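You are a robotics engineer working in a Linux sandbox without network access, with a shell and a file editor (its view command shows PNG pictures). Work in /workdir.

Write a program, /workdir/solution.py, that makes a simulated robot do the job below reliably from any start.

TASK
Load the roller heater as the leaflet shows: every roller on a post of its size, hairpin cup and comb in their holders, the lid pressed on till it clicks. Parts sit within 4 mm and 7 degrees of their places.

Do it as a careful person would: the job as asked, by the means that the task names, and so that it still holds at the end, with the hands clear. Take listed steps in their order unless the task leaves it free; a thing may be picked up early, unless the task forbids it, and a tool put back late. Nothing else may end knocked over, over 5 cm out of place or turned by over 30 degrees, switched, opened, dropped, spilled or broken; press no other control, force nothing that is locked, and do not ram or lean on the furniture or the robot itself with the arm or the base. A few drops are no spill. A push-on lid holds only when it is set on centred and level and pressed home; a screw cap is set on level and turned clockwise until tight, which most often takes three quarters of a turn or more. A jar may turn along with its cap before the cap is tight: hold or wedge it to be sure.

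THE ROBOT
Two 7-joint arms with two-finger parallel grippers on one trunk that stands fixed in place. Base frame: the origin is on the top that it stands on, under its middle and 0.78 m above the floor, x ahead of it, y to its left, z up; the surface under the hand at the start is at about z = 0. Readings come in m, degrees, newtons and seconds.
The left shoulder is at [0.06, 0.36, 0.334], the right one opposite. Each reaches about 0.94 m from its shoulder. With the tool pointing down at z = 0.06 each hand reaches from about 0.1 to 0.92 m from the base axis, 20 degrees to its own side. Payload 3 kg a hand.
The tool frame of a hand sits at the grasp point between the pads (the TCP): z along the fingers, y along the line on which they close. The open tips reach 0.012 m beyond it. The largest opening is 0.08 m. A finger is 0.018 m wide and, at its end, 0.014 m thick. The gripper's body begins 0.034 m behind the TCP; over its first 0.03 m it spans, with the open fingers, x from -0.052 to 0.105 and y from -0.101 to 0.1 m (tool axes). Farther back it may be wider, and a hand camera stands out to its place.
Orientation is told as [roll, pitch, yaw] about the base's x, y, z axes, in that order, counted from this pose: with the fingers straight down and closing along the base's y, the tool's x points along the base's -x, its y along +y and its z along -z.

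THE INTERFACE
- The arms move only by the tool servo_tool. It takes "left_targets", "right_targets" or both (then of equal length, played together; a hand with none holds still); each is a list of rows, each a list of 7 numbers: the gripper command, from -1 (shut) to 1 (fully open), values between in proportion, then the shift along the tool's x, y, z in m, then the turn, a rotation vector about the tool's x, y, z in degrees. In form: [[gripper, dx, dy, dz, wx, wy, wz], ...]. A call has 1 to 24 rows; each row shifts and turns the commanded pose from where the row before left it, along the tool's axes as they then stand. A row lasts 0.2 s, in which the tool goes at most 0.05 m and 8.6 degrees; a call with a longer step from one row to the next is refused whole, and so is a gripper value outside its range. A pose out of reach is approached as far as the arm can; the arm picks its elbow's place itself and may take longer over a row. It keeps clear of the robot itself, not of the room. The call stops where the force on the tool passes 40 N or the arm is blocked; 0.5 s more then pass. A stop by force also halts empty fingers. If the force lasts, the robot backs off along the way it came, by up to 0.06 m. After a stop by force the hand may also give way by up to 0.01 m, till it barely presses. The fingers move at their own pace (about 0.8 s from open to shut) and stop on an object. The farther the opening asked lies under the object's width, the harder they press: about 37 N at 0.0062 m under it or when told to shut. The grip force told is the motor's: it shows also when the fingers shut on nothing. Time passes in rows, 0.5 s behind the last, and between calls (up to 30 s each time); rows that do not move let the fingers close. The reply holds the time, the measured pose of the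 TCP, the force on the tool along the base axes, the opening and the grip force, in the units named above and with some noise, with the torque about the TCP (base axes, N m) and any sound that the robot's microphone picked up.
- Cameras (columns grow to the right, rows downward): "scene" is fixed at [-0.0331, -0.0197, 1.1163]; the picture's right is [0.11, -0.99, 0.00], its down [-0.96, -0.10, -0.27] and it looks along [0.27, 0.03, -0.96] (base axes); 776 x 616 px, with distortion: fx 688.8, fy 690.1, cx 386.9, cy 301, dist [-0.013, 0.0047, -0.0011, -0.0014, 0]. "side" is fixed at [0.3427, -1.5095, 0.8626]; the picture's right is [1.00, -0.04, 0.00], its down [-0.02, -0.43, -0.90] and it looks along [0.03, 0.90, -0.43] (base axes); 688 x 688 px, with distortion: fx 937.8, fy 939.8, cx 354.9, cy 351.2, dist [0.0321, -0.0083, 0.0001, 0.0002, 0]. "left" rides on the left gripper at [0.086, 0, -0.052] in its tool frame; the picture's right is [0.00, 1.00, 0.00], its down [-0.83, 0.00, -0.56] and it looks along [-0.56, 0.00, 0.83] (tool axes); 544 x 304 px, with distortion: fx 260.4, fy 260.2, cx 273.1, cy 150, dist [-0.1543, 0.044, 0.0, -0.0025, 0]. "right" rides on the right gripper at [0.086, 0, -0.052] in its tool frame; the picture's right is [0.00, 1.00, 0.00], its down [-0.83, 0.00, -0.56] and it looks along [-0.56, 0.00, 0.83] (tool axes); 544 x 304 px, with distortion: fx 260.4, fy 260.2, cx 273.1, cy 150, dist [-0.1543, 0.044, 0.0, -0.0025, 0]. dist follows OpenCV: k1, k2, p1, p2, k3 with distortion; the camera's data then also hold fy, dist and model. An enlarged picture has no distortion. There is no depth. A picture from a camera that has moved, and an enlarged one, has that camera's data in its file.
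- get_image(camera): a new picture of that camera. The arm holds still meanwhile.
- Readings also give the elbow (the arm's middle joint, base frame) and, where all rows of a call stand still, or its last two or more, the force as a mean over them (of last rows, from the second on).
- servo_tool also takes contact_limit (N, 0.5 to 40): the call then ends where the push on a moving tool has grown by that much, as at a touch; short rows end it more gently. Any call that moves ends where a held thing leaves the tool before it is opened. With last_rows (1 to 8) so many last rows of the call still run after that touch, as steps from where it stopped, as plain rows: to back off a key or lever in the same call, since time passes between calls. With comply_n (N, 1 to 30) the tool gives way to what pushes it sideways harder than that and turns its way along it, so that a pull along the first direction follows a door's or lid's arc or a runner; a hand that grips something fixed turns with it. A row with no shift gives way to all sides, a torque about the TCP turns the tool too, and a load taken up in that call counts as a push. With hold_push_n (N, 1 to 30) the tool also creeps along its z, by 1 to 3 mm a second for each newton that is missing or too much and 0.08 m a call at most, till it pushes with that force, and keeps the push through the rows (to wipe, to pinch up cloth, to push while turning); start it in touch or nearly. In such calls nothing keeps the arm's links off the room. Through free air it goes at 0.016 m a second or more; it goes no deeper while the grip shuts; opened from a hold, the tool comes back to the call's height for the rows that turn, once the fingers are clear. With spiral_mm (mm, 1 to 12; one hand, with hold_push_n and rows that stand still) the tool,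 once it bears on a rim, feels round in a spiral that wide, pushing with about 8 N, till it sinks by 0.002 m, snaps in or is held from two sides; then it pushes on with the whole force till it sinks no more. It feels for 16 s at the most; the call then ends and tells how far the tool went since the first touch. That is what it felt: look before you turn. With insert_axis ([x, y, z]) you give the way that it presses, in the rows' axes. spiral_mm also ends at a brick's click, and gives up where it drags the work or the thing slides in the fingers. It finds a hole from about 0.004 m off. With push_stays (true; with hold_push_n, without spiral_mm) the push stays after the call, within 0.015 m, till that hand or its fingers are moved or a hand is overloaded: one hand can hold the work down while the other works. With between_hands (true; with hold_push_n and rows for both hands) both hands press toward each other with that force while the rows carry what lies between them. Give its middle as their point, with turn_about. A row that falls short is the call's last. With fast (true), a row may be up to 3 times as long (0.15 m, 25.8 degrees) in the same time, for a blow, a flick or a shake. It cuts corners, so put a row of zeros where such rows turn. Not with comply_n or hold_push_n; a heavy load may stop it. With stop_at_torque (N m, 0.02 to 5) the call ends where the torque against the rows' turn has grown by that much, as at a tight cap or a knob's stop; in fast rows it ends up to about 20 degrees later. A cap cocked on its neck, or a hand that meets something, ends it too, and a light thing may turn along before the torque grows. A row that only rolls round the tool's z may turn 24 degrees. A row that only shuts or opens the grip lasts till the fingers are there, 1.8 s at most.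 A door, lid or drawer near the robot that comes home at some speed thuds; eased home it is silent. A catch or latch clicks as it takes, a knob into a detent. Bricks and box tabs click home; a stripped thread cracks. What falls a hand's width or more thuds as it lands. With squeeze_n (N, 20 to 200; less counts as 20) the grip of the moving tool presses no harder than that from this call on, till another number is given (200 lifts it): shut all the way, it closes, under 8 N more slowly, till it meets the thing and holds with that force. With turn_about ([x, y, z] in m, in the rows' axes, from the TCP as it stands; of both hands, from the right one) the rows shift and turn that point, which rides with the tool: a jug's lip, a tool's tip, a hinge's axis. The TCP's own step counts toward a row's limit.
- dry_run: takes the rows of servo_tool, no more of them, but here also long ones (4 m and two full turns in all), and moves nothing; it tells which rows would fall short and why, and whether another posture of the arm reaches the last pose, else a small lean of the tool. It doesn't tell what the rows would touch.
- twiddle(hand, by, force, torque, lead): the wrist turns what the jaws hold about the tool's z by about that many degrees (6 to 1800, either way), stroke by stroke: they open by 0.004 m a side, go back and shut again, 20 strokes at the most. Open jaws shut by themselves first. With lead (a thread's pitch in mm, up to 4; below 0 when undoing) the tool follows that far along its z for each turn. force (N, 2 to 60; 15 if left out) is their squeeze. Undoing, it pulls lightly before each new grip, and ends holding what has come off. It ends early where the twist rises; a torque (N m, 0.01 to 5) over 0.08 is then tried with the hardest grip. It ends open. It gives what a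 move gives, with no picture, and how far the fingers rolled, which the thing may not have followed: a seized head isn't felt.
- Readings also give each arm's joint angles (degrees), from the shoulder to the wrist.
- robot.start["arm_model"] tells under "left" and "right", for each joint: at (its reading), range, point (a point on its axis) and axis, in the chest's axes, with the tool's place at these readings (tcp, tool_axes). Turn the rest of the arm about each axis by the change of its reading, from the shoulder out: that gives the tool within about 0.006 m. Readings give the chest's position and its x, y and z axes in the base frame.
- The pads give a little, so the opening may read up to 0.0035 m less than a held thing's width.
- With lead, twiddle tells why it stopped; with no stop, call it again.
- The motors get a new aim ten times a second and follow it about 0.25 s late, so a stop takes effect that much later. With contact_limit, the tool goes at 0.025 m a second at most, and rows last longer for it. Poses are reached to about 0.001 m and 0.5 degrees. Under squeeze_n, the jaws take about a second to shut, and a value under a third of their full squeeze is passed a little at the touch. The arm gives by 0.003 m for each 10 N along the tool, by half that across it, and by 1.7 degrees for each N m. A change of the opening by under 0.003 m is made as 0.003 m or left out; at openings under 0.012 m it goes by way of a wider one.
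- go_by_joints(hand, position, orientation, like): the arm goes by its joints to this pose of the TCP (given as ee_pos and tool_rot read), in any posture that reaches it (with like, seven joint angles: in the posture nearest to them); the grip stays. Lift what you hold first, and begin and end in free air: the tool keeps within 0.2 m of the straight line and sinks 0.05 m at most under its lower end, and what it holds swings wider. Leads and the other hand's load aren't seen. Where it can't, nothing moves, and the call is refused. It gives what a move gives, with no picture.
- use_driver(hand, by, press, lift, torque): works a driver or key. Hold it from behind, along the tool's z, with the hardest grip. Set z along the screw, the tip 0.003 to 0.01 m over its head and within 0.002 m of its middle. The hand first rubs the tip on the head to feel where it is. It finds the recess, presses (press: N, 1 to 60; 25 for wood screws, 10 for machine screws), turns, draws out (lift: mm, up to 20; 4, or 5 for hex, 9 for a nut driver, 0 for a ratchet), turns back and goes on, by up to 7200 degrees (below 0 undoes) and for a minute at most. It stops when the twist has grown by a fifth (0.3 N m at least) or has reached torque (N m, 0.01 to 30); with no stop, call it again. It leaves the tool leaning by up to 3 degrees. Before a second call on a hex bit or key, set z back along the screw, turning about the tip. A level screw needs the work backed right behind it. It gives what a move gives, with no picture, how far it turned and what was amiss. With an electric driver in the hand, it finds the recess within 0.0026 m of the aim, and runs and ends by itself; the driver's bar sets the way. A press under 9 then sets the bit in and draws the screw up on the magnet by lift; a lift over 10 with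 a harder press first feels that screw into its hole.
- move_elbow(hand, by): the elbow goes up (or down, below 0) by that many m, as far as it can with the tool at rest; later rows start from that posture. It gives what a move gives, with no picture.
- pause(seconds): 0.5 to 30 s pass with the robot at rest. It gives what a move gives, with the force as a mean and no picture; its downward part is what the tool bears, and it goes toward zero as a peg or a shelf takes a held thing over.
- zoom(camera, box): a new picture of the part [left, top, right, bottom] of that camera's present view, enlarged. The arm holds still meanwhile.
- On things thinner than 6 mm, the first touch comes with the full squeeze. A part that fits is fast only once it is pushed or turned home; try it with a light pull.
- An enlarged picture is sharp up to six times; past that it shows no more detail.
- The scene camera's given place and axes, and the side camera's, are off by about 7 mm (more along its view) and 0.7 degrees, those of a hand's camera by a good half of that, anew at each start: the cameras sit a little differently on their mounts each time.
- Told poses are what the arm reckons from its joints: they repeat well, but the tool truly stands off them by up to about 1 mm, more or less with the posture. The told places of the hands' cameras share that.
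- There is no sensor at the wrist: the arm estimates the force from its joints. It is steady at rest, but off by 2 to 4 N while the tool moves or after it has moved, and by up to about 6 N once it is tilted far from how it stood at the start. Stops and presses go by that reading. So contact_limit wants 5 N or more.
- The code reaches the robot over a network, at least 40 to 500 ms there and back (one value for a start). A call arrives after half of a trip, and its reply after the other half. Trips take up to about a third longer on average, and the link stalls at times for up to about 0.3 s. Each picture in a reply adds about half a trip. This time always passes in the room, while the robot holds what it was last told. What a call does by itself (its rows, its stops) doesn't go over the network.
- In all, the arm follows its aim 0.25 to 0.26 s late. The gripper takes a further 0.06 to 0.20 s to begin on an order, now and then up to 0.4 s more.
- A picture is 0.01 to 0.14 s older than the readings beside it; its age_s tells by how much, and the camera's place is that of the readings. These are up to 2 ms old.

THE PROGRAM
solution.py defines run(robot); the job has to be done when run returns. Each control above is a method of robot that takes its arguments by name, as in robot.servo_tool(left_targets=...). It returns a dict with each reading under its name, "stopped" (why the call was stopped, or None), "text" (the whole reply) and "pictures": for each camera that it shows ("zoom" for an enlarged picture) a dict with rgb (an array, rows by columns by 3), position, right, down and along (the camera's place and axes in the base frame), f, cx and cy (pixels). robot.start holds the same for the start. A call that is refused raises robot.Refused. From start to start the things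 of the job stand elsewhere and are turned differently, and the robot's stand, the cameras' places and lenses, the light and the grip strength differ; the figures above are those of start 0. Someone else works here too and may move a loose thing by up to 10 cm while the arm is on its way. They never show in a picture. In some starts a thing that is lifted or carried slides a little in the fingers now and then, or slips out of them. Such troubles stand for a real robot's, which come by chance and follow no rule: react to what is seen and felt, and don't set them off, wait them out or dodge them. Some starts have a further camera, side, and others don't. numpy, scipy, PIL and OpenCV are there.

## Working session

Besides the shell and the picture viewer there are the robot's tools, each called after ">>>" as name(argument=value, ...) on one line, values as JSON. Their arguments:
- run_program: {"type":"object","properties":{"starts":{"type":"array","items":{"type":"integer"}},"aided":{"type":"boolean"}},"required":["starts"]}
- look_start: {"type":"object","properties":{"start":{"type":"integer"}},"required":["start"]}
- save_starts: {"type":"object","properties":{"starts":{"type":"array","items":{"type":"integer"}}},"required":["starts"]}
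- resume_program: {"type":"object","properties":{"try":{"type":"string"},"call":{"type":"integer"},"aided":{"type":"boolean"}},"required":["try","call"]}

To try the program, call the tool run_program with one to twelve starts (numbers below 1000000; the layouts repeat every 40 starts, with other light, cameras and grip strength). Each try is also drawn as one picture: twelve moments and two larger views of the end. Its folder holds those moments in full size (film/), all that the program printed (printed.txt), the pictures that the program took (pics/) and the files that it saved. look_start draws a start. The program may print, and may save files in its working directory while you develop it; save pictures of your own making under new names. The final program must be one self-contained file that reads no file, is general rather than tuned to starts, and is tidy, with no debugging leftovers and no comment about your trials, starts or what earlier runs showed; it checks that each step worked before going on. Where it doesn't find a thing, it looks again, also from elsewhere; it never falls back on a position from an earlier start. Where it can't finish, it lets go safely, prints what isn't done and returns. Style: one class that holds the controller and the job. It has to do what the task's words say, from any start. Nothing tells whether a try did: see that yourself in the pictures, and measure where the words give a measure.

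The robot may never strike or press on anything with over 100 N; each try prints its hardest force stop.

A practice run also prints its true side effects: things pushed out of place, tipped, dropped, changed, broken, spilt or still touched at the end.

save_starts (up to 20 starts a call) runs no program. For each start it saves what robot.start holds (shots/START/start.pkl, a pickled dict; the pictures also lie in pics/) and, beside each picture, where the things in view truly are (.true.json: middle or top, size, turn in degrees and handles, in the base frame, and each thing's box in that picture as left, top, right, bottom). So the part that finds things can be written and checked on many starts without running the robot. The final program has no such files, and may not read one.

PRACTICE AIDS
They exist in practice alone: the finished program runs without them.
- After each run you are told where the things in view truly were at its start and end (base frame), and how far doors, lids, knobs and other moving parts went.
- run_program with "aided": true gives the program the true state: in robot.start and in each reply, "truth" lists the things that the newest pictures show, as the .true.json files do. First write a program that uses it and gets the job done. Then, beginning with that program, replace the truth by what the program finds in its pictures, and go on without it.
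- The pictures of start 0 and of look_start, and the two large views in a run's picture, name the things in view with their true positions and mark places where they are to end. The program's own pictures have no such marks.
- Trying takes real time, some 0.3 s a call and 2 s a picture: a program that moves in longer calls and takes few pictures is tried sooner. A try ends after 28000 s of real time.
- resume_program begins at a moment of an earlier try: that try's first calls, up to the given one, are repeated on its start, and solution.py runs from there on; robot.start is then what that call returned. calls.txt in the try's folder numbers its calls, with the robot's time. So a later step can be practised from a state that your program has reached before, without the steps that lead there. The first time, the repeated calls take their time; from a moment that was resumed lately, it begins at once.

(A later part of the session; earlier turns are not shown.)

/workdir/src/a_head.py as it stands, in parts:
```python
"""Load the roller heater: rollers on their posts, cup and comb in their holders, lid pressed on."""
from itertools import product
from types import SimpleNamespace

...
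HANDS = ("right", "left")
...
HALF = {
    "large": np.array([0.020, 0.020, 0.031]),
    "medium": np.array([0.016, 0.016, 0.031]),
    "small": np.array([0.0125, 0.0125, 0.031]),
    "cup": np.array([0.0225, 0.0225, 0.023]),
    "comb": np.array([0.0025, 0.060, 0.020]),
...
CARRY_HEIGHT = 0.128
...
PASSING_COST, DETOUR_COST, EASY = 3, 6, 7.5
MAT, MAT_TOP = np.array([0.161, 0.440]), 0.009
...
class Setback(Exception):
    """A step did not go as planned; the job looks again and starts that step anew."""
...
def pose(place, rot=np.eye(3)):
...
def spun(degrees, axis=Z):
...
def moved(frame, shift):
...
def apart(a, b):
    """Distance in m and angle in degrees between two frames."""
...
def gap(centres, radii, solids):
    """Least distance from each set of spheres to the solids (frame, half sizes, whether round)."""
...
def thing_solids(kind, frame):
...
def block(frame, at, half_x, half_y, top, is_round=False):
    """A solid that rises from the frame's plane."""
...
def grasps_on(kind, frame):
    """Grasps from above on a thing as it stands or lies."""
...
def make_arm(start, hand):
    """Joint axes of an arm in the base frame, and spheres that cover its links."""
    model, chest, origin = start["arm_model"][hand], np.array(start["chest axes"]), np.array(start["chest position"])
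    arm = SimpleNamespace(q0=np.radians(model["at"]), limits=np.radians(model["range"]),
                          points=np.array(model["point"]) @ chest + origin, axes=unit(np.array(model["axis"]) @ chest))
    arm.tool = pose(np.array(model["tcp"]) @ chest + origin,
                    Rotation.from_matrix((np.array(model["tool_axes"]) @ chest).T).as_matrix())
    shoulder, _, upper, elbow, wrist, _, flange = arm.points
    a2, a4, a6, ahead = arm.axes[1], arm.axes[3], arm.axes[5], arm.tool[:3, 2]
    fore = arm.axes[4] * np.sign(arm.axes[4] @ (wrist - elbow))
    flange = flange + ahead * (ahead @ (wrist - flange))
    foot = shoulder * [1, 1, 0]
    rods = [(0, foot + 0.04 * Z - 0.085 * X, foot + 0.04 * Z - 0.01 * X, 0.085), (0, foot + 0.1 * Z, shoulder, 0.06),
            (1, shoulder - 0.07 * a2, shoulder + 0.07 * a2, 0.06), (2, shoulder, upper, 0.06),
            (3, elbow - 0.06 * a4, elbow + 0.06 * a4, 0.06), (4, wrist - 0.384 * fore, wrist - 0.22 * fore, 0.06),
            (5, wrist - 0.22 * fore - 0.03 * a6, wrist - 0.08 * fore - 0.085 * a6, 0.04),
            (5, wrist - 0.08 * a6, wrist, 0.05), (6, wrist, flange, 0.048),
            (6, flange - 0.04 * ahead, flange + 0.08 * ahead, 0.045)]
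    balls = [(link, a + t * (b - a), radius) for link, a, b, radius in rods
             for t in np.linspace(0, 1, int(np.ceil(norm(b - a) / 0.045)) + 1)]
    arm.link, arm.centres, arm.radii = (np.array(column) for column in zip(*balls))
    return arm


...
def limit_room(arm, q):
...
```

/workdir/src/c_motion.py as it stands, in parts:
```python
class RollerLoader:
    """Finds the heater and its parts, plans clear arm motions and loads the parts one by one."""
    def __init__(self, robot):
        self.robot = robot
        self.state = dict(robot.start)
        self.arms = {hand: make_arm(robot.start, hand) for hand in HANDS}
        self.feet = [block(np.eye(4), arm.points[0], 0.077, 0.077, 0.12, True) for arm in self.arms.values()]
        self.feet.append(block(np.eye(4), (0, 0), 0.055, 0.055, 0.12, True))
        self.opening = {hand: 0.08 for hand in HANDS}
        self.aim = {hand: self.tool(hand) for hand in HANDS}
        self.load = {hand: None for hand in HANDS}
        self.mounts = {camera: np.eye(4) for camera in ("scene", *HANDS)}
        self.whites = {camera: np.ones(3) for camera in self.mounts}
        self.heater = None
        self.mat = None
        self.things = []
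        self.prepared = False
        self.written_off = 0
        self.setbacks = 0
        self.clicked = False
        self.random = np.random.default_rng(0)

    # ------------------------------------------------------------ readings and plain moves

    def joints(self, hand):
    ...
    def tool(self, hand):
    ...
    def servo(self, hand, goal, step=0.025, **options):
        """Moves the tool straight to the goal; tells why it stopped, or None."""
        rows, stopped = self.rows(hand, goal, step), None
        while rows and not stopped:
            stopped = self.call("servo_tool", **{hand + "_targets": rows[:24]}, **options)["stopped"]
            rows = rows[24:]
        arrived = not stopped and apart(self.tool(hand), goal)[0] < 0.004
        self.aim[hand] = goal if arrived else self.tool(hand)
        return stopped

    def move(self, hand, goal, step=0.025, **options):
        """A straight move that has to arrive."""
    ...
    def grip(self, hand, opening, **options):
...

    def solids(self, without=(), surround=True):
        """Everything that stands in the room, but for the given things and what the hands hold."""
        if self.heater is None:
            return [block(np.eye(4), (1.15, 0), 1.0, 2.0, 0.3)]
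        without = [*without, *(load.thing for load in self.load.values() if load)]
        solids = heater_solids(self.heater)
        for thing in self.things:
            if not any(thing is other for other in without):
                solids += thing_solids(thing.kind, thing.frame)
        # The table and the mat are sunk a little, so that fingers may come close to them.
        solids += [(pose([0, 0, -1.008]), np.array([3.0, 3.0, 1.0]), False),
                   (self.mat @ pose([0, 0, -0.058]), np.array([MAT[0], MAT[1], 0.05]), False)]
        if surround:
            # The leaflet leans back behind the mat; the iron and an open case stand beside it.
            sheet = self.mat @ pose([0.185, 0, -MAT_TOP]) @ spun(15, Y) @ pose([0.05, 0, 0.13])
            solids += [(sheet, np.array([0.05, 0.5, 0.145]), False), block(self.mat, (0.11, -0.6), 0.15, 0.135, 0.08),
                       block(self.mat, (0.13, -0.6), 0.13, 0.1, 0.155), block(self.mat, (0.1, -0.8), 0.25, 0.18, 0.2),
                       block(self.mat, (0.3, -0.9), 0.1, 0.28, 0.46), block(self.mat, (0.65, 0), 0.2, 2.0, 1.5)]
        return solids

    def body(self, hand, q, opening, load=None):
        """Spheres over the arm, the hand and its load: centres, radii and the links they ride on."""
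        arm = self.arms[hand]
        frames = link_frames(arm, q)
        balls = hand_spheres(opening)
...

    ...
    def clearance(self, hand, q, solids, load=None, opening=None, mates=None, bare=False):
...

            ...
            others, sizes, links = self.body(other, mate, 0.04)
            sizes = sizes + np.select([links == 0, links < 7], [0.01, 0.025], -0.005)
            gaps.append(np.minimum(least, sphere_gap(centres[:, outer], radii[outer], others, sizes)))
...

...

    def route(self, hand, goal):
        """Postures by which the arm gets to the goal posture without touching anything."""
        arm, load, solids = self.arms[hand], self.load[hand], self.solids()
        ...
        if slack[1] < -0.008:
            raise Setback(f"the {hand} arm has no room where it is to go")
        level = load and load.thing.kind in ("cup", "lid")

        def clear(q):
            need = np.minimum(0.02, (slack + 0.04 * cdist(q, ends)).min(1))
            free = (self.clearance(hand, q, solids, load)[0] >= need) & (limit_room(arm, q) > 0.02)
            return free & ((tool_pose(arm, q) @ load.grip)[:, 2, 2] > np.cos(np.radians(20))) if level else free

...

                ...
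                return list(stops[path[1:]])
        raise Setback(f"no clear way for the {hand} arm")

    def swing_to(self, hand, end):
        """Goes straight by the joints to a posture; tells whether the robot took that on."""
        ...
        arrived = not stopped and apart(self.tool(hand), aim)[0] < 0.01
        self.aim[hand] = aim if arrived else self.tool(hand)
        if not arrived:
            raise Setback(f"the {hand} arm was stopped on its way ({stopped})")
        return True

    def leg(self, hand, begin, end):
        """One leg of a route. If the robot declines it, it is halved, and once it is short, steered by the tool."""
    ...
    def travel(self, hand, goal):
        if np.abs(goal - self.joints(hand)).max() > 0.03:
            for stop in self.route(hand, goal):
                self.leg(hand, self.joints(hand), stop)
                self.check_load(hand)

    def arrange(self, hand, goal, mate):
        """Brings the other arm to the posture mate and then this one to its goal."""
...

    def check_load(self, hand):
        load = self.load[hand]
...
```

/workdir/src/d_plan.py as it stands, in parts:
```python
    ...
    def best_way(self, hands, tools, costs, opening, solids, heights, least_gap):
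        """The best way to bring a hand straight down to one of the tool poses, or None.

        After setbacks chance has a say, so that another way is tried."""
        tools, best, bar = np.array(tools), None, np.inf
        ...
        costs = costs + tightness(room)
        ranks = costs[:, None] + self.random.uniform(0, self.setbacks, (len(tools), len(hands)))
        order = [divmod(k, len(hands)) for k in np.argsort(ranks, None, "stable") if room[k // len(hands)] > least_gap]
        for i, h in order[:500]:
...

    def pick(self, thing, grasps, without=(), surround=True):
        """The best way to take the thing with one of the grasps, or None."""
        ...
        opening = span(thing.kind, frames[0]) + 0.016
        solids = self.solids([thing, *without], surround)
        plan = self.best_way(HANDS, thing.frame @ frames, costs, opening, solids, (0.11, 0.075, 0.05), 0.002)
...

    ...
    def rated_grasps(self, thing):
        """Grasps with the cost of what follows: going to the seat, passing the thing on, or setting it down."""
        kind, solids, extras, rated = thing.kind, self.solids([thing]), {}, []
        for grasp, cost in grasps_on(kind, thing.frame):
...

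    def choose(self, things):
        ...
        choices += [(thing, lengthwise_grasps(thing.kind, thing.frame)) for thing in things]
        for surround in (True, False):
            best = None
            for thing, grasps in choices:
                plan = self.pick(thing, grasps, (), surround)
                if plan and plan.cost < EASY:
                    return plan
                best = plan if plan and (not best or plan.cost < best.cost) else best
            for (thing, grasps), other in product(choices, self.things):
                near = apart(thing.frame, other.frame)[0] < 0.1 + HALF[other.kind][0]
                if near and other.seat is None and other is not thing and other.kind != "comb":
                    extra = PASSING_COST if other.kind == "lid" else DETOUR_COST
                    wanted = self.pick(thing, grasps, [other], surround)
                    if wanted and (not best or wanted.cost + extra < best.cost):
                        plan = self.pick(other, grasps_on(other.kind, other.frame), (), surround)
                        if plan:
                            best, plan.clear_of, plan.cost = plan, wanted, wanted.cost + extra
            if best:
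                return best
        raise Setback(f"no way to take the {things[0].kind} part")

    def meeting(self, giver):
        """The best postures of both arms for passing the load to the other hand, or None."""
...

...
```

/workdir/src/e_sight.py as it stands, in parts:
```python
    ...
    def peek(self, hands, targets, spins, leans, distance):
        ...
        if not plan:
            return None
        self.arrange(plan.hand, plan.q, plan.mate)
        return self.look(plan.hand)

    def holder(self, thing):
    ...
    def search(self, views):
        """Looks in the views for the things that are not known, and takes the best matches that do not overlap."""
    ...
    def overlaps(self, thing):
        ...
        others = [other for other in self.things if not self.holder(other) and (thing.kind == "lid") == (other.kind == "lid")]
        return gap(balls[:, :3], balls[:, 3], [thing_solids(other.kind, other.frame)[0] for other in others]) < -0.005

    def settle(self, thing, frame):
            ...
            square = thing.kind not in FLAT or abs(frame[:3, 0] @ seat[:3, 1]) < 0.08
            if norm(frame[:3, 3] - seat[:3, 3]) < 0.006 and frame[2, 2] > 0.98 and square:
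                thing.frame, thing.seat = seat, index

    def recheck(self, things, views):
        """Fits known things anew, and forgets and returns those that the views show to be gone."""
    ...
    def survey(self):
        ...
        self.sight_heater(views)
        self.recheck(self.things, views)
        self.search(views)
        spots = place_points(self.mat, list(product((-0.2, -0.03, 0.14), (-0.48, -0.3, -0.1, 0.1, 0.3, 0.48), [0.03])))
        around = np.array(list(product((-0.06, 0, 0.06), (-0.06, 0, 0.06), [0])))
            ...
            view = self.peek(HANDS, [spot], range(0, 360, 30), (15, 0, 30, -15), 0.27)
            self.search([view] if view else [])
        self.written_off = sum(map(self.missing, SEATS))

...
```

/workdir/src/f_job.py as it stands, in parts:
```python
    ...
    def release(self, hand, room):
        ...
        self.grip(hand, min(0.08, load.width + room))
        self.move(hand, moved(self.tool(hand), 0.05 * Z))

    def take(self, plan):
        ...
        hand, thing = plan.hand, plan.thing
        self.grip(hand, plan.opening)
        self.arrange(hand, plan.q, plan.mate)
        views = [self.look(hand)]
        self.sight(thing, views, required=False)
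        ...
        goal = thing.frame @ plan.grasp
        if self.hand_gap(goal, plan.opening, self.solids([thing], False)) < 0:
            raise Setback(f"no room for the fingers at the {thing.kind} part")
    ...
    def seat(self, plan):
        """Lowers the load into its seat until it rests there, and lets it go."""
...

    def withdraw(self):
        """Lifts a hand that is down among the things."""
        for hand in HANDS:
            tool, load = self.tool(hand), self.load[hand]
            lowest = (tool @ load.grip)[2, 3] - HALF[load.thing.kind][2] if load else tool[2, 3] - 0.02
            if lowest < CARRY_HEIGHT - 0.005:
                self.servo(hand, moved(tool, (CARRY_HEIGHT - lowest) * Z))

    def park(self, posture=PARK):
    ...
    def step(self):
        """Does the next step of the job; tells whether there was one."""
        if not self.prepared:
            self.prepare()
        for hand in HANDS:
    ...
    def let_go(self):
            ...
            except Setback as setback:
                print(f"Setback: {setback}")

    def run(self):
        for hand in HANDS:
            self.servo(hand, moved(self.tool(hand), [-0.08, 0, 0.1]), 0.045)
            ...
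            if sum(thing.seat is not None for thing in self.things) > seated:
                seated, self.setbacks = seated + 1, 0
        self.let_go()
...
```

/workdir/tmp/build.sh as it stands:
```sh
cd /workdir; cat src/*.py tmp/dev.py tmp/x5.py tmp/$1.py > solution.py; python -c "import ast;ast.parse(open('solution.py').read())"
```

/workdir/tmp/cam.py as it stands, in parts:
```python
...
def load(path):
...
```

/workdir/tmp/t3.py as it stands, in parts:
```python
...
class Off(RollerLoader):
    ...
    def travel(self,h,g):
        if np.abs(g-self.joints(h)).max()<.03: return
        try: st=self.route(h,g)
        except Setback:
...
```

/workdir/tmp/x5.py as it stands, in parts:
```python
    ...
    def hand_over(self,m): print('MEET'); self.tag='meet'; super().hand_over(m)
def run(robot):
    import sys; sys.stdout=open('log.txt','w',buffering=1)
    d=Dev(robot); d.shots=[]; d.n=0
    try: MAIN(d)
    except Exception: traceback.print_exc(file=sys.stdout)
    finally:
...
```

```bash
cd /workdir; cp -r src src_015; cat > tmp/p1.py <<'E'
import re
def sub(f,a,b,n=1):
    s=open('src/'+f).read(); assert s.count(a)>=1,(f,a); assert n==0 or s.count(a)==n,(f,a,s.count(a)); open('src/'+f,'w').write(s.replace(a,b))
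A,B,C,D,E,F='a_head.py b_vision.py c_motion.py d_plan.py e_sight.py f_job.py'.split()
E
cat > tmp/p2.py <<'E'
exec(open('tmp/p1.py').read())
sub(A,'from itertools import product\n','from contextlib import suppress\nfrom itertools import product\n')
sub(A,'''            (1, shoulder - 0.07 * a2, shoulder + 0.07 * a2, 0.06), (2, shoulder, upper, 0.06),
''','''            (1, shoulder - 0.16 * Z, shoulder - 0.075 * a2, 0.055),
            (2, shoulder - 0.07 * a2, shoulder + 0.07 * a2, 0.06), (2, shoulder, upper, 0.06),
''')
sub(C,'np.select([links == 0, links < 7], [0.01, 0.025], -0.005)','np.select([links == 0, links == 1, links < 7], [0.01, 0.05, 0.025], -0.005)')
sub(C,'''        self.setbacks = 0
''','''        self.setbacks = 0
        self.attempt = None
        self.failures = []
''')
sub(C,'''        self.aim[hand] = goal if arrived else self.tool(hand)
        return stopped
''','''        self.aim[hand] = goal if arrived else self.tool(hand)
        self.check_load(hand)
        return stopped
''')
sub(C,'''    def solids(self, without=(), surround=True):''','''    def surroundings(self):
        """The leaflet that leans back behind the mat, and the iron and the open case beside it."""
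        sheet = self.mat @ pose([0.185, 0, -MAT_TOP]) @ spun(15, Y) @ pose([0.05, 0, 0.13])
        return [(sheet, np.array([0.05, 0.5, 0.145]), False), block(self.mat, (0.11, -0.6), 0.15, 0.135, 0.08),
                block(self.mat, (0.13, -0.6), 0.13, 0.1, 0.155), block(self.mat, (0.1, -0.8), 0.25, 0.18, 0.2),
                block(self.mat, (0.3, -0.9), 0.1, 0.28, 0.46), block(self.mat, (0.65, 0), 0.2, 2.0, 1.5)]

    def solids(self, without=()):''')
s=open('src/'+C).read()
i=s.index("        solids += [(pose([0, 0, -1.008])"); j=s.index("    def body(")
s=s[:i]+'''        solids += [(pose([0, 0, -1.008]), np.array([3.0, 3.0, 1.0]), False),
                   (self.mat @ pose([0, 0, -0.058]), np.array([MAT[0], MAT[1], 0.05]), False)]
        return solids + self.surroundings()

'''+s[j:]
open('src/'+C,'w').write(s)
sub(C,'''    def route(self, hand, goal):
        """Postures by which the arm gets to the goal posture without touching anything."""''','''    def route(self, hand, goal, margin):
        """Postures by which the arm gets to the goal posture and keeps a margin to everything, or None."""''')
sub(C,'''            raise Setback(f"the {hand} arm has no room where it is to go")
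        level = load and load.thing.kind in ("cup", "lid")
''','''            return None
        level = load and load.thing.kind in ("cup", "lid")
        play = min(0.02, limit_room(arm, ends[0]) - 0.01)
''')
sub(C,'''np.minimum(0.02, (slack + 0.04 * cdist(q, ends)).min(1))''','''np.minimum(margin, (slack + 2 * margin * cdist(q, ends)).min(1))''')
sub(C,'(limit_room(arm, q) > 0.02)','(limit_room(arm, q) > play)')
sub(C,'''        raise Setback(f"no clear way for the {hand} arm")

''','''        return None

''')
sub(C,'''        self.aim[hand] = aim if arrived else self.tool(hand)
''','''        self.aim[hand] = aim if arrived else self.tool(hand)
        self.check_load(hand)
''')
sub(C,'''        if np.abs(goal - self.joints(hand)).max() > 0.03:
            for stop in self.route(hand, goal):
                self.leg(hand, self.joints(hand), stop)
                self.check_load(hand)
''','''        if np.abs(goal - self.joints(hand)).max() <= 0.03:
            return
        stops = self.route(hand, goal, 0.02) or self.route(hand, goal, 0.006)
        if not stops:
            raise Setback(f"no clear way for the {hand} arm")
        for stop in stops:
            self.leg(hand, self.joints(hand), stop)
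''')
sub(C,'''    def check_load(self, hand):''','''    def begin(self, plan):
        """Takes the arms to where a plan starts."""
        self.attempt = plan
        self.arrange(plan.hand, plan.q, plan.mate)

    def check_load(self, hand):''')
# planning
sub(D,'''        """The best way to bring a hand straight down to one of the tool poses, or None.

        After setbacks chance has a say, so that another way is tried."""''','''        """The best way to bring a hand straight down to one of the tool poses, or None.

        Ways like those that have failed are put last."""''')
sub(D,'''        ranks = costs[:, None] + self.random.uniform(0, self.setbacks, (len(tools), len(hands)))
''','''        ranks = np.repeat(costs[:, None], len(hands), 1)
        for failure in self.failures:
            unlike = ((((tools - failure.goal)[:, :3]) / [0.8, 0.8, 0.8, 0.05]) ** 2).sum((1, 2))
            ranks += np.outer(4 * np.exp(-unlike), [hand == failure.hand for hand in hands])
''')
sub(D,'def pick(self, thing, grasps, without=(), surround=True):','def pick(self, thing, grasps, without=()):')
sub(D,'self.solids([thing, *without], surround)','self.solids([thing, *without])')
s=open('src/'+D).read()
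i=s.index("        for surround in (True, False):"); j=s.index("    def meeting(")
s=s[:i]+'''        best = None
        for thing, grasps in choices:
            plan = self.pick(thing, grasps)
            if plan and plan.cost < EASY:
                return plan
            best = plan if plan and (not best or plan.cost < best.cost) else best
        for (thing, grasps), other in product(choices, self.things):
            near = apart(thing.frame, other.frame)[0] < 0.1 + HALF[other.kind][0]
            if near and other.seat is None and other is not thing and other.kind != "comb":
                extra = PASSING_COST if other.kind == "lid" else DETOUR_COST
                wanted = self.pick(thing, grasps, [other])
                if wanted and (not best or wanted.cost + extra < best.cost):
                    plan = self.pick(other, grasps_on(other.kind, other.frame))
                    if plan:
                        best, plan.clear_of, plan.cost = plan, wanted, wanted.cost + extra
        if not best:
            raise Setback(f"no way to take the {things[0].kind} part")
        return best

'''+s[j:]
open('src/'+D,'w').write(s)
# sight
sub(E,'        self.arrange(plan.hand, plan.q, plan.mate)\n','        self.begin(plan)\n')
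sub(E,'''        return gap(balls[:, :3], balls[:, 3], [thing_solids(other.kind, other.frame)[0] for other in others]) < -0.005
''','''        solids = [thing_solids(other.kind, other.frame)[0] for other in others]
        return gap(balls[:, :3], balls[:, 3], solids) < -0.005 or gap(thing.frame[None, :3, 3], 0, self.surroundings()) < 0
''')
sub(E,'''            if norm(frame[:3, 3] - seat[:3, 3]) < 0.006 and frame[2, 2] > 0.98 and square:
''','''            fast = thing.kind != "lid" or self.clicked
            if norm(frame[:3, 3] - seat[:3, 3]) < 0.006 and frame[2, 2] > 0.98 and square and fast:
''')
sub(E,'''        self.recheck(self.things, views)
        self.search(views)
''','''        cover = [thing for thing in self.things if thing.kind == "lid" and apart(thing.frame, self.heater)[0] < 0.12]
        self.recheck(cover or self.things, views)
        self.search(views)
''')
sub(E,'''            self.search([view] if view else [])
''','''            known = len(self.things)
            self.search([view] if view else [])
            self.recheck(self.things[known:], views)
''')
# job
sub(F,'        self.move(hand, moved(self.tool(hand), 0.05 * Z))','        self.servo(hand, moved(self.tool(hand), 0.05 * Z))')
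sub(F,'''        self.grip(hand, plan.opening)
        self.arrange(hand, plan.q, plan.mate)
''','''        self.clicked = False
        self.grip(hand, plan.opening)
        self.begin(plan)
''')
sub(F,'        self.arrange(hand, plan.q, plan.mate)\n','        self.begin(plan)\n',2)
sub(F,'self.solids([thing], False)','self.solids([thing])')
sub(F,'        self.check_load(hand)\n','',4)
sub(F,'''    def withdraw(self):
        """Lifts a hand that is down among the things."""
        for hand in HANDS:
''','''    def recover(self, setback):
        """Notes what has failed and lifts a hand that is down among the things."""
        print(f"Setback: {setback}")
        self.setbacks += 1
        self.failures += [self.attempt] if self.attempt else []
        for hand in HANDS:
''')
sub(F,'''                self.servo(hand, moved(tool, (CARRY_HEIGHT - lowest) * Z))
''','''                with suppress(Setback):
                    self.servo(hand, moved(tool, (CARRY_HEIGHT - lowest) * Z))
''')
sub(F,'''                print(f"Setback: {setback}")
                self.setbacks += 1
                self.withdraw()
''','''                self.recover(setback)
''')
sub(F,'seated, self.setbacks = seated + 1, 0','seated, self.setbacks, self.failures = seated + 1, 0, []')
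sub(F,'''        if not self.prepared:
''','''        self.attempt = None
        if not self.prepared:
''')
open('src/'+F,'a').write('''

def run(robot):
    RollerLoader(robot).run()
''')
E
python tmp/p2.py && sed -i 's/try: st=self.route(h,g)/try:\n            st=self.route(h,g,.02)\n            if not st: self.log.append("[tight]"); st=self.route(h,g,.006)\n            if not st: raise Setback("noway")/' tmp/t3.py && cat src/f_job.py | tail -70; python - <<'E'
import pickle,numpy as np
for s in (0,22,7):
    st=pickle.load(open(f'/workdir/shots/{s}/start.pkl','rb'))
    print([st['arm_model'][h]['axis'][1] for h in ('left','right')])
E
```

```text
    def recover(self, setback):
        """Notes what has failed and lifts a hand that is down among the things."""
        print(f"Setback: {setback}")
        self.setbacks += 1
        self.failures += [self.attempt] if self.attempt else []
        for hand in HANDS:
            tool, load = self.tool(hand), self.load[hand]
            lowest = (tool @ load.grip)[2, 3] - HALF[load.thing.kind][2] if load else tool[2, 3] - 0.02
            if lowest < CARRY_HEIGHT - 0.005:
                with suppress(Setback):
                    self.servo(hand, moved(tool, (CARRY_HEIGHT - lowest) * Z))

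    def park(self, posture=PARK):
        for hand in sorted(HANDS, key=lambda hand: self.tool(hand)[2, 3]):
            self.travel(hand, posture)

    # ------------------------------------------------------------ the job

    def step(self):
        """Does the next step of the job; tells whether there was one."""
        self.attempt = None
        if not self.prepared:
            self.prepare()
        for hand in HANDS:
            if self.load[hand]:
                self.deliver(hand)
                return True
        self.park()
        self.survey()
        kind = next((thing.kind for kind in SEATS for thing in self.things if thing.kind == kind and thing.seat is None), None)
        if kind is None:
            return False
        loose = [thing for thing in self.things if thing.kind == kind and thing.seat is None]
        standing = [thing for thing in loose if thing.frame[2, 2] > 0.7]
        if not standing:
            loose = [loose[self.setbacks % len(loose)]]
            self.inspect(loose[0])
        self.take(self.choose(standing or loose))
        return True

    def let_go(self):
        """Sets down whatever a hand still holds and takes both hands away."""
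        for hand in HANDS:
            try:
                if self.load[hand]:
                    self.set_down(hand)
                self.travel(hand, PARK)
            except Setback as setback:
                print(f"Setback: {setback}")

    def run(self):
        for hand in HANDS:
            self.servo(hand, moved(self.tool(hand), [-0.08, 0, 0.1]), 0.045)
        seated = 0
        while self.setbacks < 8 and self.state["time_s"] < TIME_LIMIT:
            try:
                if not self.step():
                    break
            except Setback as setback:
                self.recover(setback)
            if sum(thing.seat is not None for thing in self.things) > seated:
                seated, self.setbacks, self.failures = seated + 1, 0, []
        self.let_go()
        undone = [f"{kind} ({len(self.free_seats(kind))})" for kind in SEATS if self.free_seats(kind)]
        print("Not loaded: " + ", ".join(undone) if undone else "The heater is loaded and its lid has clicked.")


def run(robot):
    RollerLoader(robot).run()
[[0.0786, 0.9969, 0.0], [-0.1139, 0.9935, 0.0]]
[[0.391, 0.9204, 0.0], [-0.0516, 0.9987, 0.0]]
[[0.226, 0.9741, 0.0], [-0.045, 0.999, 0.0]]
```

```bash
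cd /workdir; export OMP_NUM_THREADS=1; (timeout 560 python tmp/t3.py 0 2 22 4 21 26 1 10 5 0 2 3 6 7 8 9 11 12 13 14 15 16 > tmp/o0.txt 2>&1 &); timeout 560 python tmp/t3.py 1 2 17 18 19 20 23 24 25 27 28 29 30 31 32 33 34 35 36 37 38 39 > tmp/o1.txt 2>&1; sleep 5; cat tmp/o0.txt tmp/o1.txt | grep -v "^The heater is" | cut -c1-260
```

```text
22 seated 13 t 27   large [ 0.111 -0.222] LY  l c11.5 gap 8 room 8 lean 18 off [-0.001  0.     0.   ] | SETDOWN [ 0.415 -0.29   0.029] 
  comb [0.21 0.32]   l c12.1 gap 9 room 12 lean 48 off [ 0.    -0.052  0.017] | seat lift 0.006 l c12.1 gap 2 room 14 lean 48 
Setback: the left hand ended 110 mm from its goal (unreachable)
4 seated 13 t 30   small [ 0.252 -0.381]   l c8.5 gap 6 room 7 lean 24 | seat lift 0 l c4.8 gap 10 room 61 lean 24 
  comb [0.198 0.328]   l c12.9 gap 9 room 12 lean 48 off [ 0.    -0.052  0.017] | seat lift 0.006 l c12.7 gap 2 room 2 lean 48 
21 seated 13 t 25   small [ 0.192 -0.392]   l c10.2 gap 17 room 7 lean 36 | seat lift 0.012 l c11.7 gap 3 room 69 lean 36 
  comb [0.21 0.32]   l c12.1 gap 9 room 12 lean 48 off [ 0.    -0.052  0.017] | seat lift 0.006 l c12.1 gap 2 room 14 lean 48 
26 seated 13 t 27   medium [ 0.166 -0.229] LY  l c10.4 gap 5 room 19 lean 18 off [-0.001  0.     0.019] | SETDOWN [ 0.285 -0.26   0.025] 
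  small [ 0.196 -0.347]   l c9.3 gap 8 room 3 lean 24 | seat lift 0 l c6.2 gap 10 room 86 lean 24 
  small [ 0.197 -0.4  ]   r c9.8 gap 40 room 34 lean 48 | seat lift 0.012 r c9.9 gap 9 room 47 lean 48 
Setback: the right hand ended 70 mm from its goal (unreachable)
1 seated 13 t 28   large [ 0.191 -0.385]   l c10.5 gap 9 room 7 lean 36 | seat lift 0 l c5.6 gap 12 room 72 lean 36 
  large [ 0.167 -0.256] LY  l c9.8 gap 7 room 23 lean 18 off [-0.001  0.     0.019] | SETDOWN [ 0.465 -0.38   0.029] 
10 seated 13 t 23   medium [ 0.168 -0.268] LY  l c10.3 gap 5 room 6 lean 29 off [-0.001  0.    -0.019] 
5 seated 13 t 29 
0 seated 13 t 26   small [ 0.174 -0.24 ] LY  r c7.9 gap 10 room 60 lean 45 off [-0.004  0.     0.019] | seat lift 0.012 r c11.6 gap 6 room 80 lean 45 
  comb [0.252 0.38 ]   l c9.6 gap 19 room 56 lean 60 off [0.    0.052 0.017] 
2 seated 13 t 22 
3 seated 13 t 24   small [ 0.176 -0.253] LY  r c7.9 gap 10 room 58 lean 45 off [-0.004  0.     0.019] | seat lift 0.012 r c11.7 gap 6 room 80 lean 45 
6 seated 13 t 23 
7 seated 13 t 27   medium [ 0.172 -0.159] LY  l c7.2 gap 13 room 27 lean 0 off [-0.001  0.    -0.012] | SETDOWN [ 0.285 -0.26   0.025] 
8 seated 13 t 22 
9 seated 13 t 23 
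11 seated 13 t 27   medium [0.173 0.242] LY  r c11.4 gap 6 room 3 lean 12 off [-0.001 -0.     0.019] | SETDOWN [ 0.45  -0.09   0.025] 
12 seated 13 t 22 
13 seated 13 t 24 
14 seated 13 t 20   medium [ 0.203 -0.377]   l c8.6 gap 19 room 6 lean 24 | seat lift 0 l c5.9 gap 6 room 60 lean 24 
15 seated 13 t 19 
17 seated 13 t 21 
18 seated 13 t 27   small [ 0.179 -0.258] LY  r c5.7 gap 10 room 58 lean 45 off [-0.004  0.    -0.019] | SETDOWN [ 0.27  -0.2    0.022] 
19 seated 13 t 22   medium [ 0.17  -0.236] LY  r c8.0 gap 11 room 45 lean 45 off [-0.001  0.     0.019] | seat lift 0 r c10.4 gap 3 room 35 lean 45 
20 seated 13 t 23 
23 seated 13 t 24 
24 seated 13 t 28   small [ 0.196 -0.367]   l c8.4 gap 37 room 2 lean 24 | seat lift 0 l c6.3 gap 10 room 86 lean 24 
  small [ 0.178 -0.277] LY  r c5.7 gap 10 room 51 lean 45 off [-0.004  0.    -0.019] | SETDOWN [ 0.285 -0.26   0.022] 
25 seated 13 t 21   large [ 0.188 -0.308]   l c8.1 gap 22 room 6 lean 24 | seat lift 0 l c5.0 gap 12 room 84 lean 24 
27 seated 13 t 24 
28 seated 13 t 25 
29 seated 13 t 20 
30 seated 13 t 22 
31 seated 13 t 23 
Setback: the right hand ended 70 mm from its goal (unreachable)
Setback: the left hand ended 70 mm from its goal (unreachable)
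32 seated 13 t 27 
33 seated 13 t 22   medium [ 0.163 -0.261] LY  r c9.2 gap 11 room 28 lean 45 off [-0.001  0.     0.019] | seat lift 0.012 r c10.4 gap 6 room 47 lean 45 
34 seated 13 t 30   large [ 0.166 -0.002] LY  r c7.2 gap 12 room 37 lean 0 off [-0.001  0.     0.019] | SETDOWN [ 0.468 -0.175  0.029] 
  medium [ 0.182 -0.267] LY  l c8.8 gap 10 room 28 lean 18 off [-0.001  0.     0.019] | SETDOWN [ 0.273 -0.255  0.025] 
35 seated 13 t 22   small [ 0.197 -0.347]   l c8.5 gap 36 room 0 lean 24 | seat lift 0 l c6.5 gap 10 room 83 lean 24 
Setback: the small part stopped 52 mm above its seat
36 seated 13 t 21 
37 seated 13 t 25 
38 seated 13 t 22 
39 seated 13 t 20 
```

```bash
cd /workdir; sh tmp/build.sh m_all && echo built; sed -n 1,12p tmp/x5.py | cut -c1-160; nproc
```

```text
built

import time, pickle, traceback
np.set_printoptions(precision=4,suppress=True,linewidth=200)
def dl(a,b): return np.round(np.r_[(a[:3,3]-b[:3,3])*1000],1)
class Dev(RollerLoader):
    tag=''; truth=None; refused=0
    def call(self, control, **a):
        if self.state['time_s']>1700 or self.n>1200: raise RuntimeError('watchdog')
        try: r=super().call(control,**a)
        except Setback as e:
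            self.n+=0; self.refused+=1; print('  REFUSED',a.get('hand'),a.get('position'),str(e)[:150])
            if self.refused>300: raise RuntimeError('watchdog')
2
```

>>> run_program(starts=[62,44,66,41], aided=true)

```text
start 62: the program ran to its end; ended at 445 s after 257 calls; force stops 0; side effects: none; picture: runs/016_start62/film.png
truly, at the start (base frame, m): roller heater middle [0.295, 0.04, 0.052], turned -90.0 degrees; large hair roller middle [0.111, -0.222, 0.02], turned 85.0 degrees; large hair roller middle [0.282, -0.155, 0.04], turned -90.0 degrees; large hair roller middle [0.354, -0.227, 0.04], turned -90.0 degrees; large hair roller middle [0.426, -0.155, 0.04], turned -90.0 degrees; medium hair roller middle [0.21, -0.155, 0.04], turned -90.0 degrees; medium hair roller middle [0.282, -0.299, 0.04], turned -90.0 degrees; medium hair roller middle [0.426, -0.227, 0.04], turned -90.0 degrees; small hair roller middle [0.122, -0.094, 0.012], turned 91.0 degrees; small hair roller middle [0.282, -0.227, 0.04], turned -90.0 degrees; small hair roller middle [0.354, -0.155, 0.04], turned -90.0 degrees; hairpin cup middle [0.354, -0.299, 0.032], turned -90.0 degrees; setting comb middle [0.21, 0.32, 0.029], turned -90.0 degrees; clear heater lid middle [0.355, 0.342, 0.062], turned -90.0 degrees; leaflet middle [0.61, 0.04, 0.133], turned -90.0 degrees; iron heat dial middle [0.445, -0.485, 0.085], turned to 0.0 degrees (shut 0.0, open 270.0)
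truly, at the end (base frame, m): roller heater middle [0.301, 0.04, 0.052], turned -89.0 degrees; large hair roller middle [0.138, -0.219, 0.02], turned 87.0 degrees; large hair roller middle [0.372, 0.134, 0.081], turned -44.0 degrees; large hair roller middle [0.372, 0.073, 0.081], turned -89.0 degrees; large hair roller middle [0.373, 0.009, 0.081], turned -45.0 degrees; medium hair roller middle [0.217, -0.156, 0.04], turned -89.0 degrees; medium hair roller middle [0.291, -0.299, 0.04], turned -89.0 degrees; medium hair roller middle [0.434, -0.226, 0.04], turned -89.0 degrees; small hair roller middle [0.122, -0.094, 0.012], turned 91.0 degrees; small hair roller middle [0.29, -0.227, 0.04], turned -89.0 degrees; small hair roller middle [0.362, -0.154, 0.04], turned -89.0 degrees; hairpin cup middle [0.363, -0.298, 0.032], turned -89.0 degrees; setting comb middle [0.212, 0.319, 0.029], turned -89.0 degrees; clear heater lid middle [0.357, 0.343, 0.062], turned -89.0 degrees; case lid middle [0.589, -0.85, 0.282], turned to 102.0 degrees (shut 0.0, open 102.0)
truly, parts that move: iron heat dial turns from 0 (shut) to 270 (open) degrees: 0 at the start, 0 to 0 on the way, 0 at the end; case lid turns from 0 (shut) to 102 (open) degrees: 102 at the start, 102 to 102 on the way, 102 at the end
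Setback: the left hand did not get hold of the large part
Setback: the left hand ended 2 mm from its goal (stopped in row 1 (left hand): the force on the tool changed by as much as was asked; the commanded pose now lie
Setback: the left hand ended 2 mm from its goal (stopped in row 2 (left hand): the force on the tool changed by as much as was asked; the commanded pose now lie
Setback: the left hand did not get hold of the large part
Setback: the left hand did not get hold of the large part
Setback: the left hand did not get hold of the large part
Setback: the left hand did not get hold of the large part
Setback: no room for the fingers at the large part
Not loaded: large (1), medium (3), small (3), cup (1), comb (1), lid (1)

start 44: the program ran to its end; ended at 759 s after 473 calls; force stops 4, the hardest at 50 N; side effects: none; picture: runs/016_start44/film.png
truly, at the start (base frame, m): roller heater middle [0.283, 0.048, 0.052], turned -90.0 degrees; large hair roller middle [0.199, -0.291, 0.04], turned -90.0 degrees; large hair roller middle [0.27, -0.147, 0.04], turned -90.0 degrees; large hair roller middle [0.342, -0.219, 0.04], turned -90.0 degrees; large hair roller middle [0.414, -0.147, 0.04], turned -90.0 degrees; medium hair roller middle [0.198, -0.147, 0.04], turned -90.0 degrees; medium hair roller middle [0.312, -0.381, 0.04], turned -98.0 degrees; medium hair roller middle [0.414, -0.219, 0.04], turned -90.0 degrees; small hair roller middle [0.198, -0.219, 0.04], turned -90.0 degrees; small hair roller middle [0.27, -0.219, 0.04], turned -90.0 degrees; small hair roller middle [0.252, -0.381, 0.04], turned -47.0 degrees; hairpin cup middle [0.343, -0.291, 0.032], turned -90.0 degrees; setting comb middle [0.198, 0.328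, 0.029], turned -90.0 degrees; clear heater lid middle [0.343, 0.35, 0.062], turned -90.0 degrees; leaflet middle [0.61, 0.04, 0.133], turned -90.0 degrees; iron heat dial middle [0.445, -0.485, 0.085], turned to 0.0 degrees (shut 0.0, open 270.0)
truly, at the end (base frame, m): roller heater middle [0.284, 0.048, 0.052], turned -90.0 degrees; large hair roller middle [0.356, 0.079, 0.081], turned -16.0 degrees; large hair roller middle [0.356, -0.044, 0.081], turned -60.0 degrees; large hair roller middle [0.356, 0.141, 0.081], turned 15.0 degrees; large hair roller middle [0.355, 0.017, 0.081], turned 165.0 degrees; medium hair roller middle [0.302, 0.142, 0.081], turned -1.0 degrees; medium hair roller middle [0.302, 0.027, 0.081], turned -23.0 degrees; medium hair roller middle [0.302, 0.085, 0.081], turned 45.0 degrees; small hair roller middle [0.251, 0.084, 0.081], turned -16.0 degrees; small hair roller middle [0.25, 0.028, 0.081], turned -16.0 degrees; small hair roller middle [0.251, 0.14, 0.081], turned -77.0 degrees; hairpin cup middle [0.276, -0.037, 0.073], turned -49.0 degrees; setting comb middle [0.198, 0.095, 0.063], turned -90.0 degrees; clear heater lid middle [0.306, 0.048, 0.096], turned -90.0 degrees; case lid middle [0.589, -0.85, 0.282], turned to 102.0 degrees (shut 0.0, open 102.0)
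truly, parts that move: iron heat dial turns from 0 (shut) to 270 (open) degrees: 0 at the start, 0 to 0 on the way, 0 at the end; case lid turns from 0 (shut) to 102 (open) degrees: 102 at the start, 102 to 102 on the way, 102 at the end
Setback: the large part is not as it was
Setback: the left hand ended 1 mm from its goal (stopped in row 1 (left hand): the force on the tool changed by as much as was asked; the commanded pose now lie
Setback: the left hand ended 2 mm from its goal (stopped in row 2 (left hand): the force on the tool passed its limit at 40 N (the readings are from after the s
Setback: the left hand ended 3 mm from its goal (stopped in row 1 (left hand): the force on the tool passed its limit at 50 N (the readings are from after the s
Setback: the left hand ended 1 mm from its goal (stopped in row 2 (left hand): the force on the tool changed by as much as was asked; the commanded pose now lie
Setback: the left hand ended 2 mm from its goal (stopped in row 2 (left hand): the force on the tool passed its limit at 40 N (the readings are from after the s
Setback: the left hand ended 2 mm from its goal (stopped in row 2 (left hand): the force on the tool passed its limit at 46 N (the readings are from after the s
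The heater is loaded and its lid has clicked.

start 66: the program ran to its end; ended at 732 s after 426 calls; force stops 0; side effects: none; picture: runs/016_start66/film.png
truly, at the start (base frame, m): roller heater middle [0.345, -0.01, 0.052], turned -90.0 degrees; large hair roller middle [0.26, -0.349, 0.04], turned -90.0 degrees; large hair roller middle [0.332, -0.205, 0.04], turned -90.0 degrees; large hair roller middle [0.404, -0.277, 0.04], turned -90.0 degrees; large hair roller middle [0.476, -0.205, 0.04], turned -90.0 degrees; medium hair roller middle [0.26, -0.205, 0.04], turned -90.0 degrees; medium hair roller middle [0.166, -0.229, 0.016], turned -91.0 degrees; medium hair roller middle [0.453, -0.437, 0.04], turned -6.0 degrees; small hair roller middle [0.197, -0.4, 0.031], turned -103.0 degrees; small hair roller middle [0.307, -0.44, 0.04], turned -101.0 degrees; small hair roller middle [0.196, -0.347, 0.031], turned 32.0 degrees; hairpin cup middle [0.404, -0.349, 0.032], turned -90.0 degrees; setting comb middle [0.26, 0.27, 0.029], turned -90.0 degrees; clear heater lid middle [0.405, 0.292, 0.062], turned -90.0 degrees; iron heat dial middle [0.495, -0.535, 0.085], turned to 0.0 degrees (shut 0.0, open 270.0); iron middle [0.48, -0.535, 0.082], turned 0.0 degrees
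truly, at the end (base frame, m): roller heater middle [0.345, -0.01, 0.052], turned -90.0 degrees; large hair roller middle [0.418, -0.042, 0.081], turned 30.0 degrees; large hair roller middle [0.418, -0.104, 0.081], turned -89.0 degrees; large hair roller middle [0.418, 0.02, 0.081], turned -74.0 degrees; large hair roller middle [0.417, 0.083, 0.081], turned -30.0 degrees; medium hair roller middle [0.363, 0.025, 0.081], turned -16.0 degrees; medium hair roller middle [0.364, -0.032, 0.081], turned 19.0 degrees; medium hair roller middle [0.363, 0.082, 0.081], turned 113.0 degrees; small hair roller middle [0.312, 0.025, 0.081], turned 33.0 degrees; small hair roller middle [0.312, 0.082, 0.081], turned -145.0 degrees; small hair roller middle [0.313, -0.031, 0.081], turned -163.0 degrees; hairpin cup middle [0.337, -0.097, 0.073], turned -40.0 degrees; setting comb middle [0.259, 0.035, 0.063], turned -90.0 degrees; clear heater lid middle [0.367, -0.01, 0.096], turned -90.0 degrees
truly, parts that move: iron heat dial turns from 0 (shut) to 270 (open) degrees: 0 at the start, 0 to 0 on the way, 0 at the end; left hasp turns from 0 (shut) to 100 (open) degrees: 100 at the start, 100 to 100 on the way, 100 at the end
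Setback: the left hand ended 3 mm from its goal (stopped in row 2 (left hand): the force on the tool changed by as much as was asked; the commanded pose now lie
Setback: the left hand ended 3 mm from its goal (stopped in row 1 (left hand): the force on the tool changed by as much as was asked; the commanded pose now lie
The heater is loaded and its lid has clicked.

start 41: the program ran to its end; ended at 690 s after 462 calls; force stops 0; side effects: none; picture: runs/016_start41/film.png
truly, at the start (base frame, m): roller heater middle [0.345, -0.01, 0.052], turned -90.0 degrees; large hair roller middle [0.191, -0.385, 0.031], turned 163.0 degrees; large hair roller middle [0.167, -0.256, 0.02], turned -86.0 degrees; large hair roller middle [0.404, -0.277, 0.04], turned -90.0 degrees; large hair roller middle [0.476, -0.205, 0.04], turned -90.0 degrees; medium hair roller middle [0.26, -0.205, 0.04], turned -90.0 degrees; medium hair roller middle [0.332, -0.349, 0.04], turned -90.0 degrees; medium hair roller middle [0.476, -0.277, 0.04], turned -90.0 degrees; small hair roller middle [0.26, -0.277, 0.04], turned -90.0 degrees; small hair roller middle [0.332, -0.277, 0.04], turned -90.0 degrees; small hair roller middle [0.404, -0.205, 0.04], turned -90.0 degrees; hairpin cup middle [0.404, -0.349, 0.032], turned -90.0 degrees; setting comb middle [0.26, 0.27, 0.029], turned -90.0 degrees; clear heater lid middle [0.405, 0.292, 0.062], turned -90.0 degrees; leaflet middle [0.66, -0.01, 0.133], turned -90.0 degrees; iron heat dial middle [0.495, -0.535, 0.085], turned to 0.0 degrees (shut 0.0, open 270.0)
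truly, at the end (base frame, m): roller heater middle [0.345, -0.01, 0.052], turned -90.0 degrees; large hair roller middle [0.417, -0.041, 0.081], turned 148.0 degrees; large hair roller middle [0.417, -0.103, 0.081], turned 101.0 degrees; large hair roller middle [0.417, 0.084, 0.081], turned 6.0 degrees; large hair roller middle [0.418, 0.022, 0.081], turned -105.0 degrees; medium hair roller middle [0.364, 0.082, 0.081], turned 0.0 degrees; medium hair roller middle [0.364, -0.031, 0.081], turned -14.0 degrees; medium hair roller middle [0.363, 0.026, 0.081], turned 45.0 degrees; small hair roller middle [0.312, -0.031, 0.081], turned -107.0 degrees; small hair roller middle [0.313, 0.083, 0.081], turned -30.0 degrees; small hair roller middle [0.312, 0.026, 0.081], turned -74.0 degrees; hairpin cup middle [0.337, -0.097, 0.073], turned -45.0 degrees; setting comb middle [0.259, 0.035, 0.063], turned -90.0 degrees; clear heater lid middle [0.367, -0.01, 0.096], turned -90.0 degrees
truly, parts that move: iron heat dial turns from 0 (shut) to 270 (open) degrees: 0 at the start, 0 to 0 on the way, 0 at the end
Setback: the large part slipped out of the right hand
Setback: the left hand ended 23 mm from its goal (stopped in row 1 (left hand): the force on the tool changed by as much as was asked; the commanded pose now li
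Setback: the large part slipped out of the left hand
Setback: no free place for the large part
Setback: the small part slipped out of the left hand
The heater is loaded and its lid has clicked.
```

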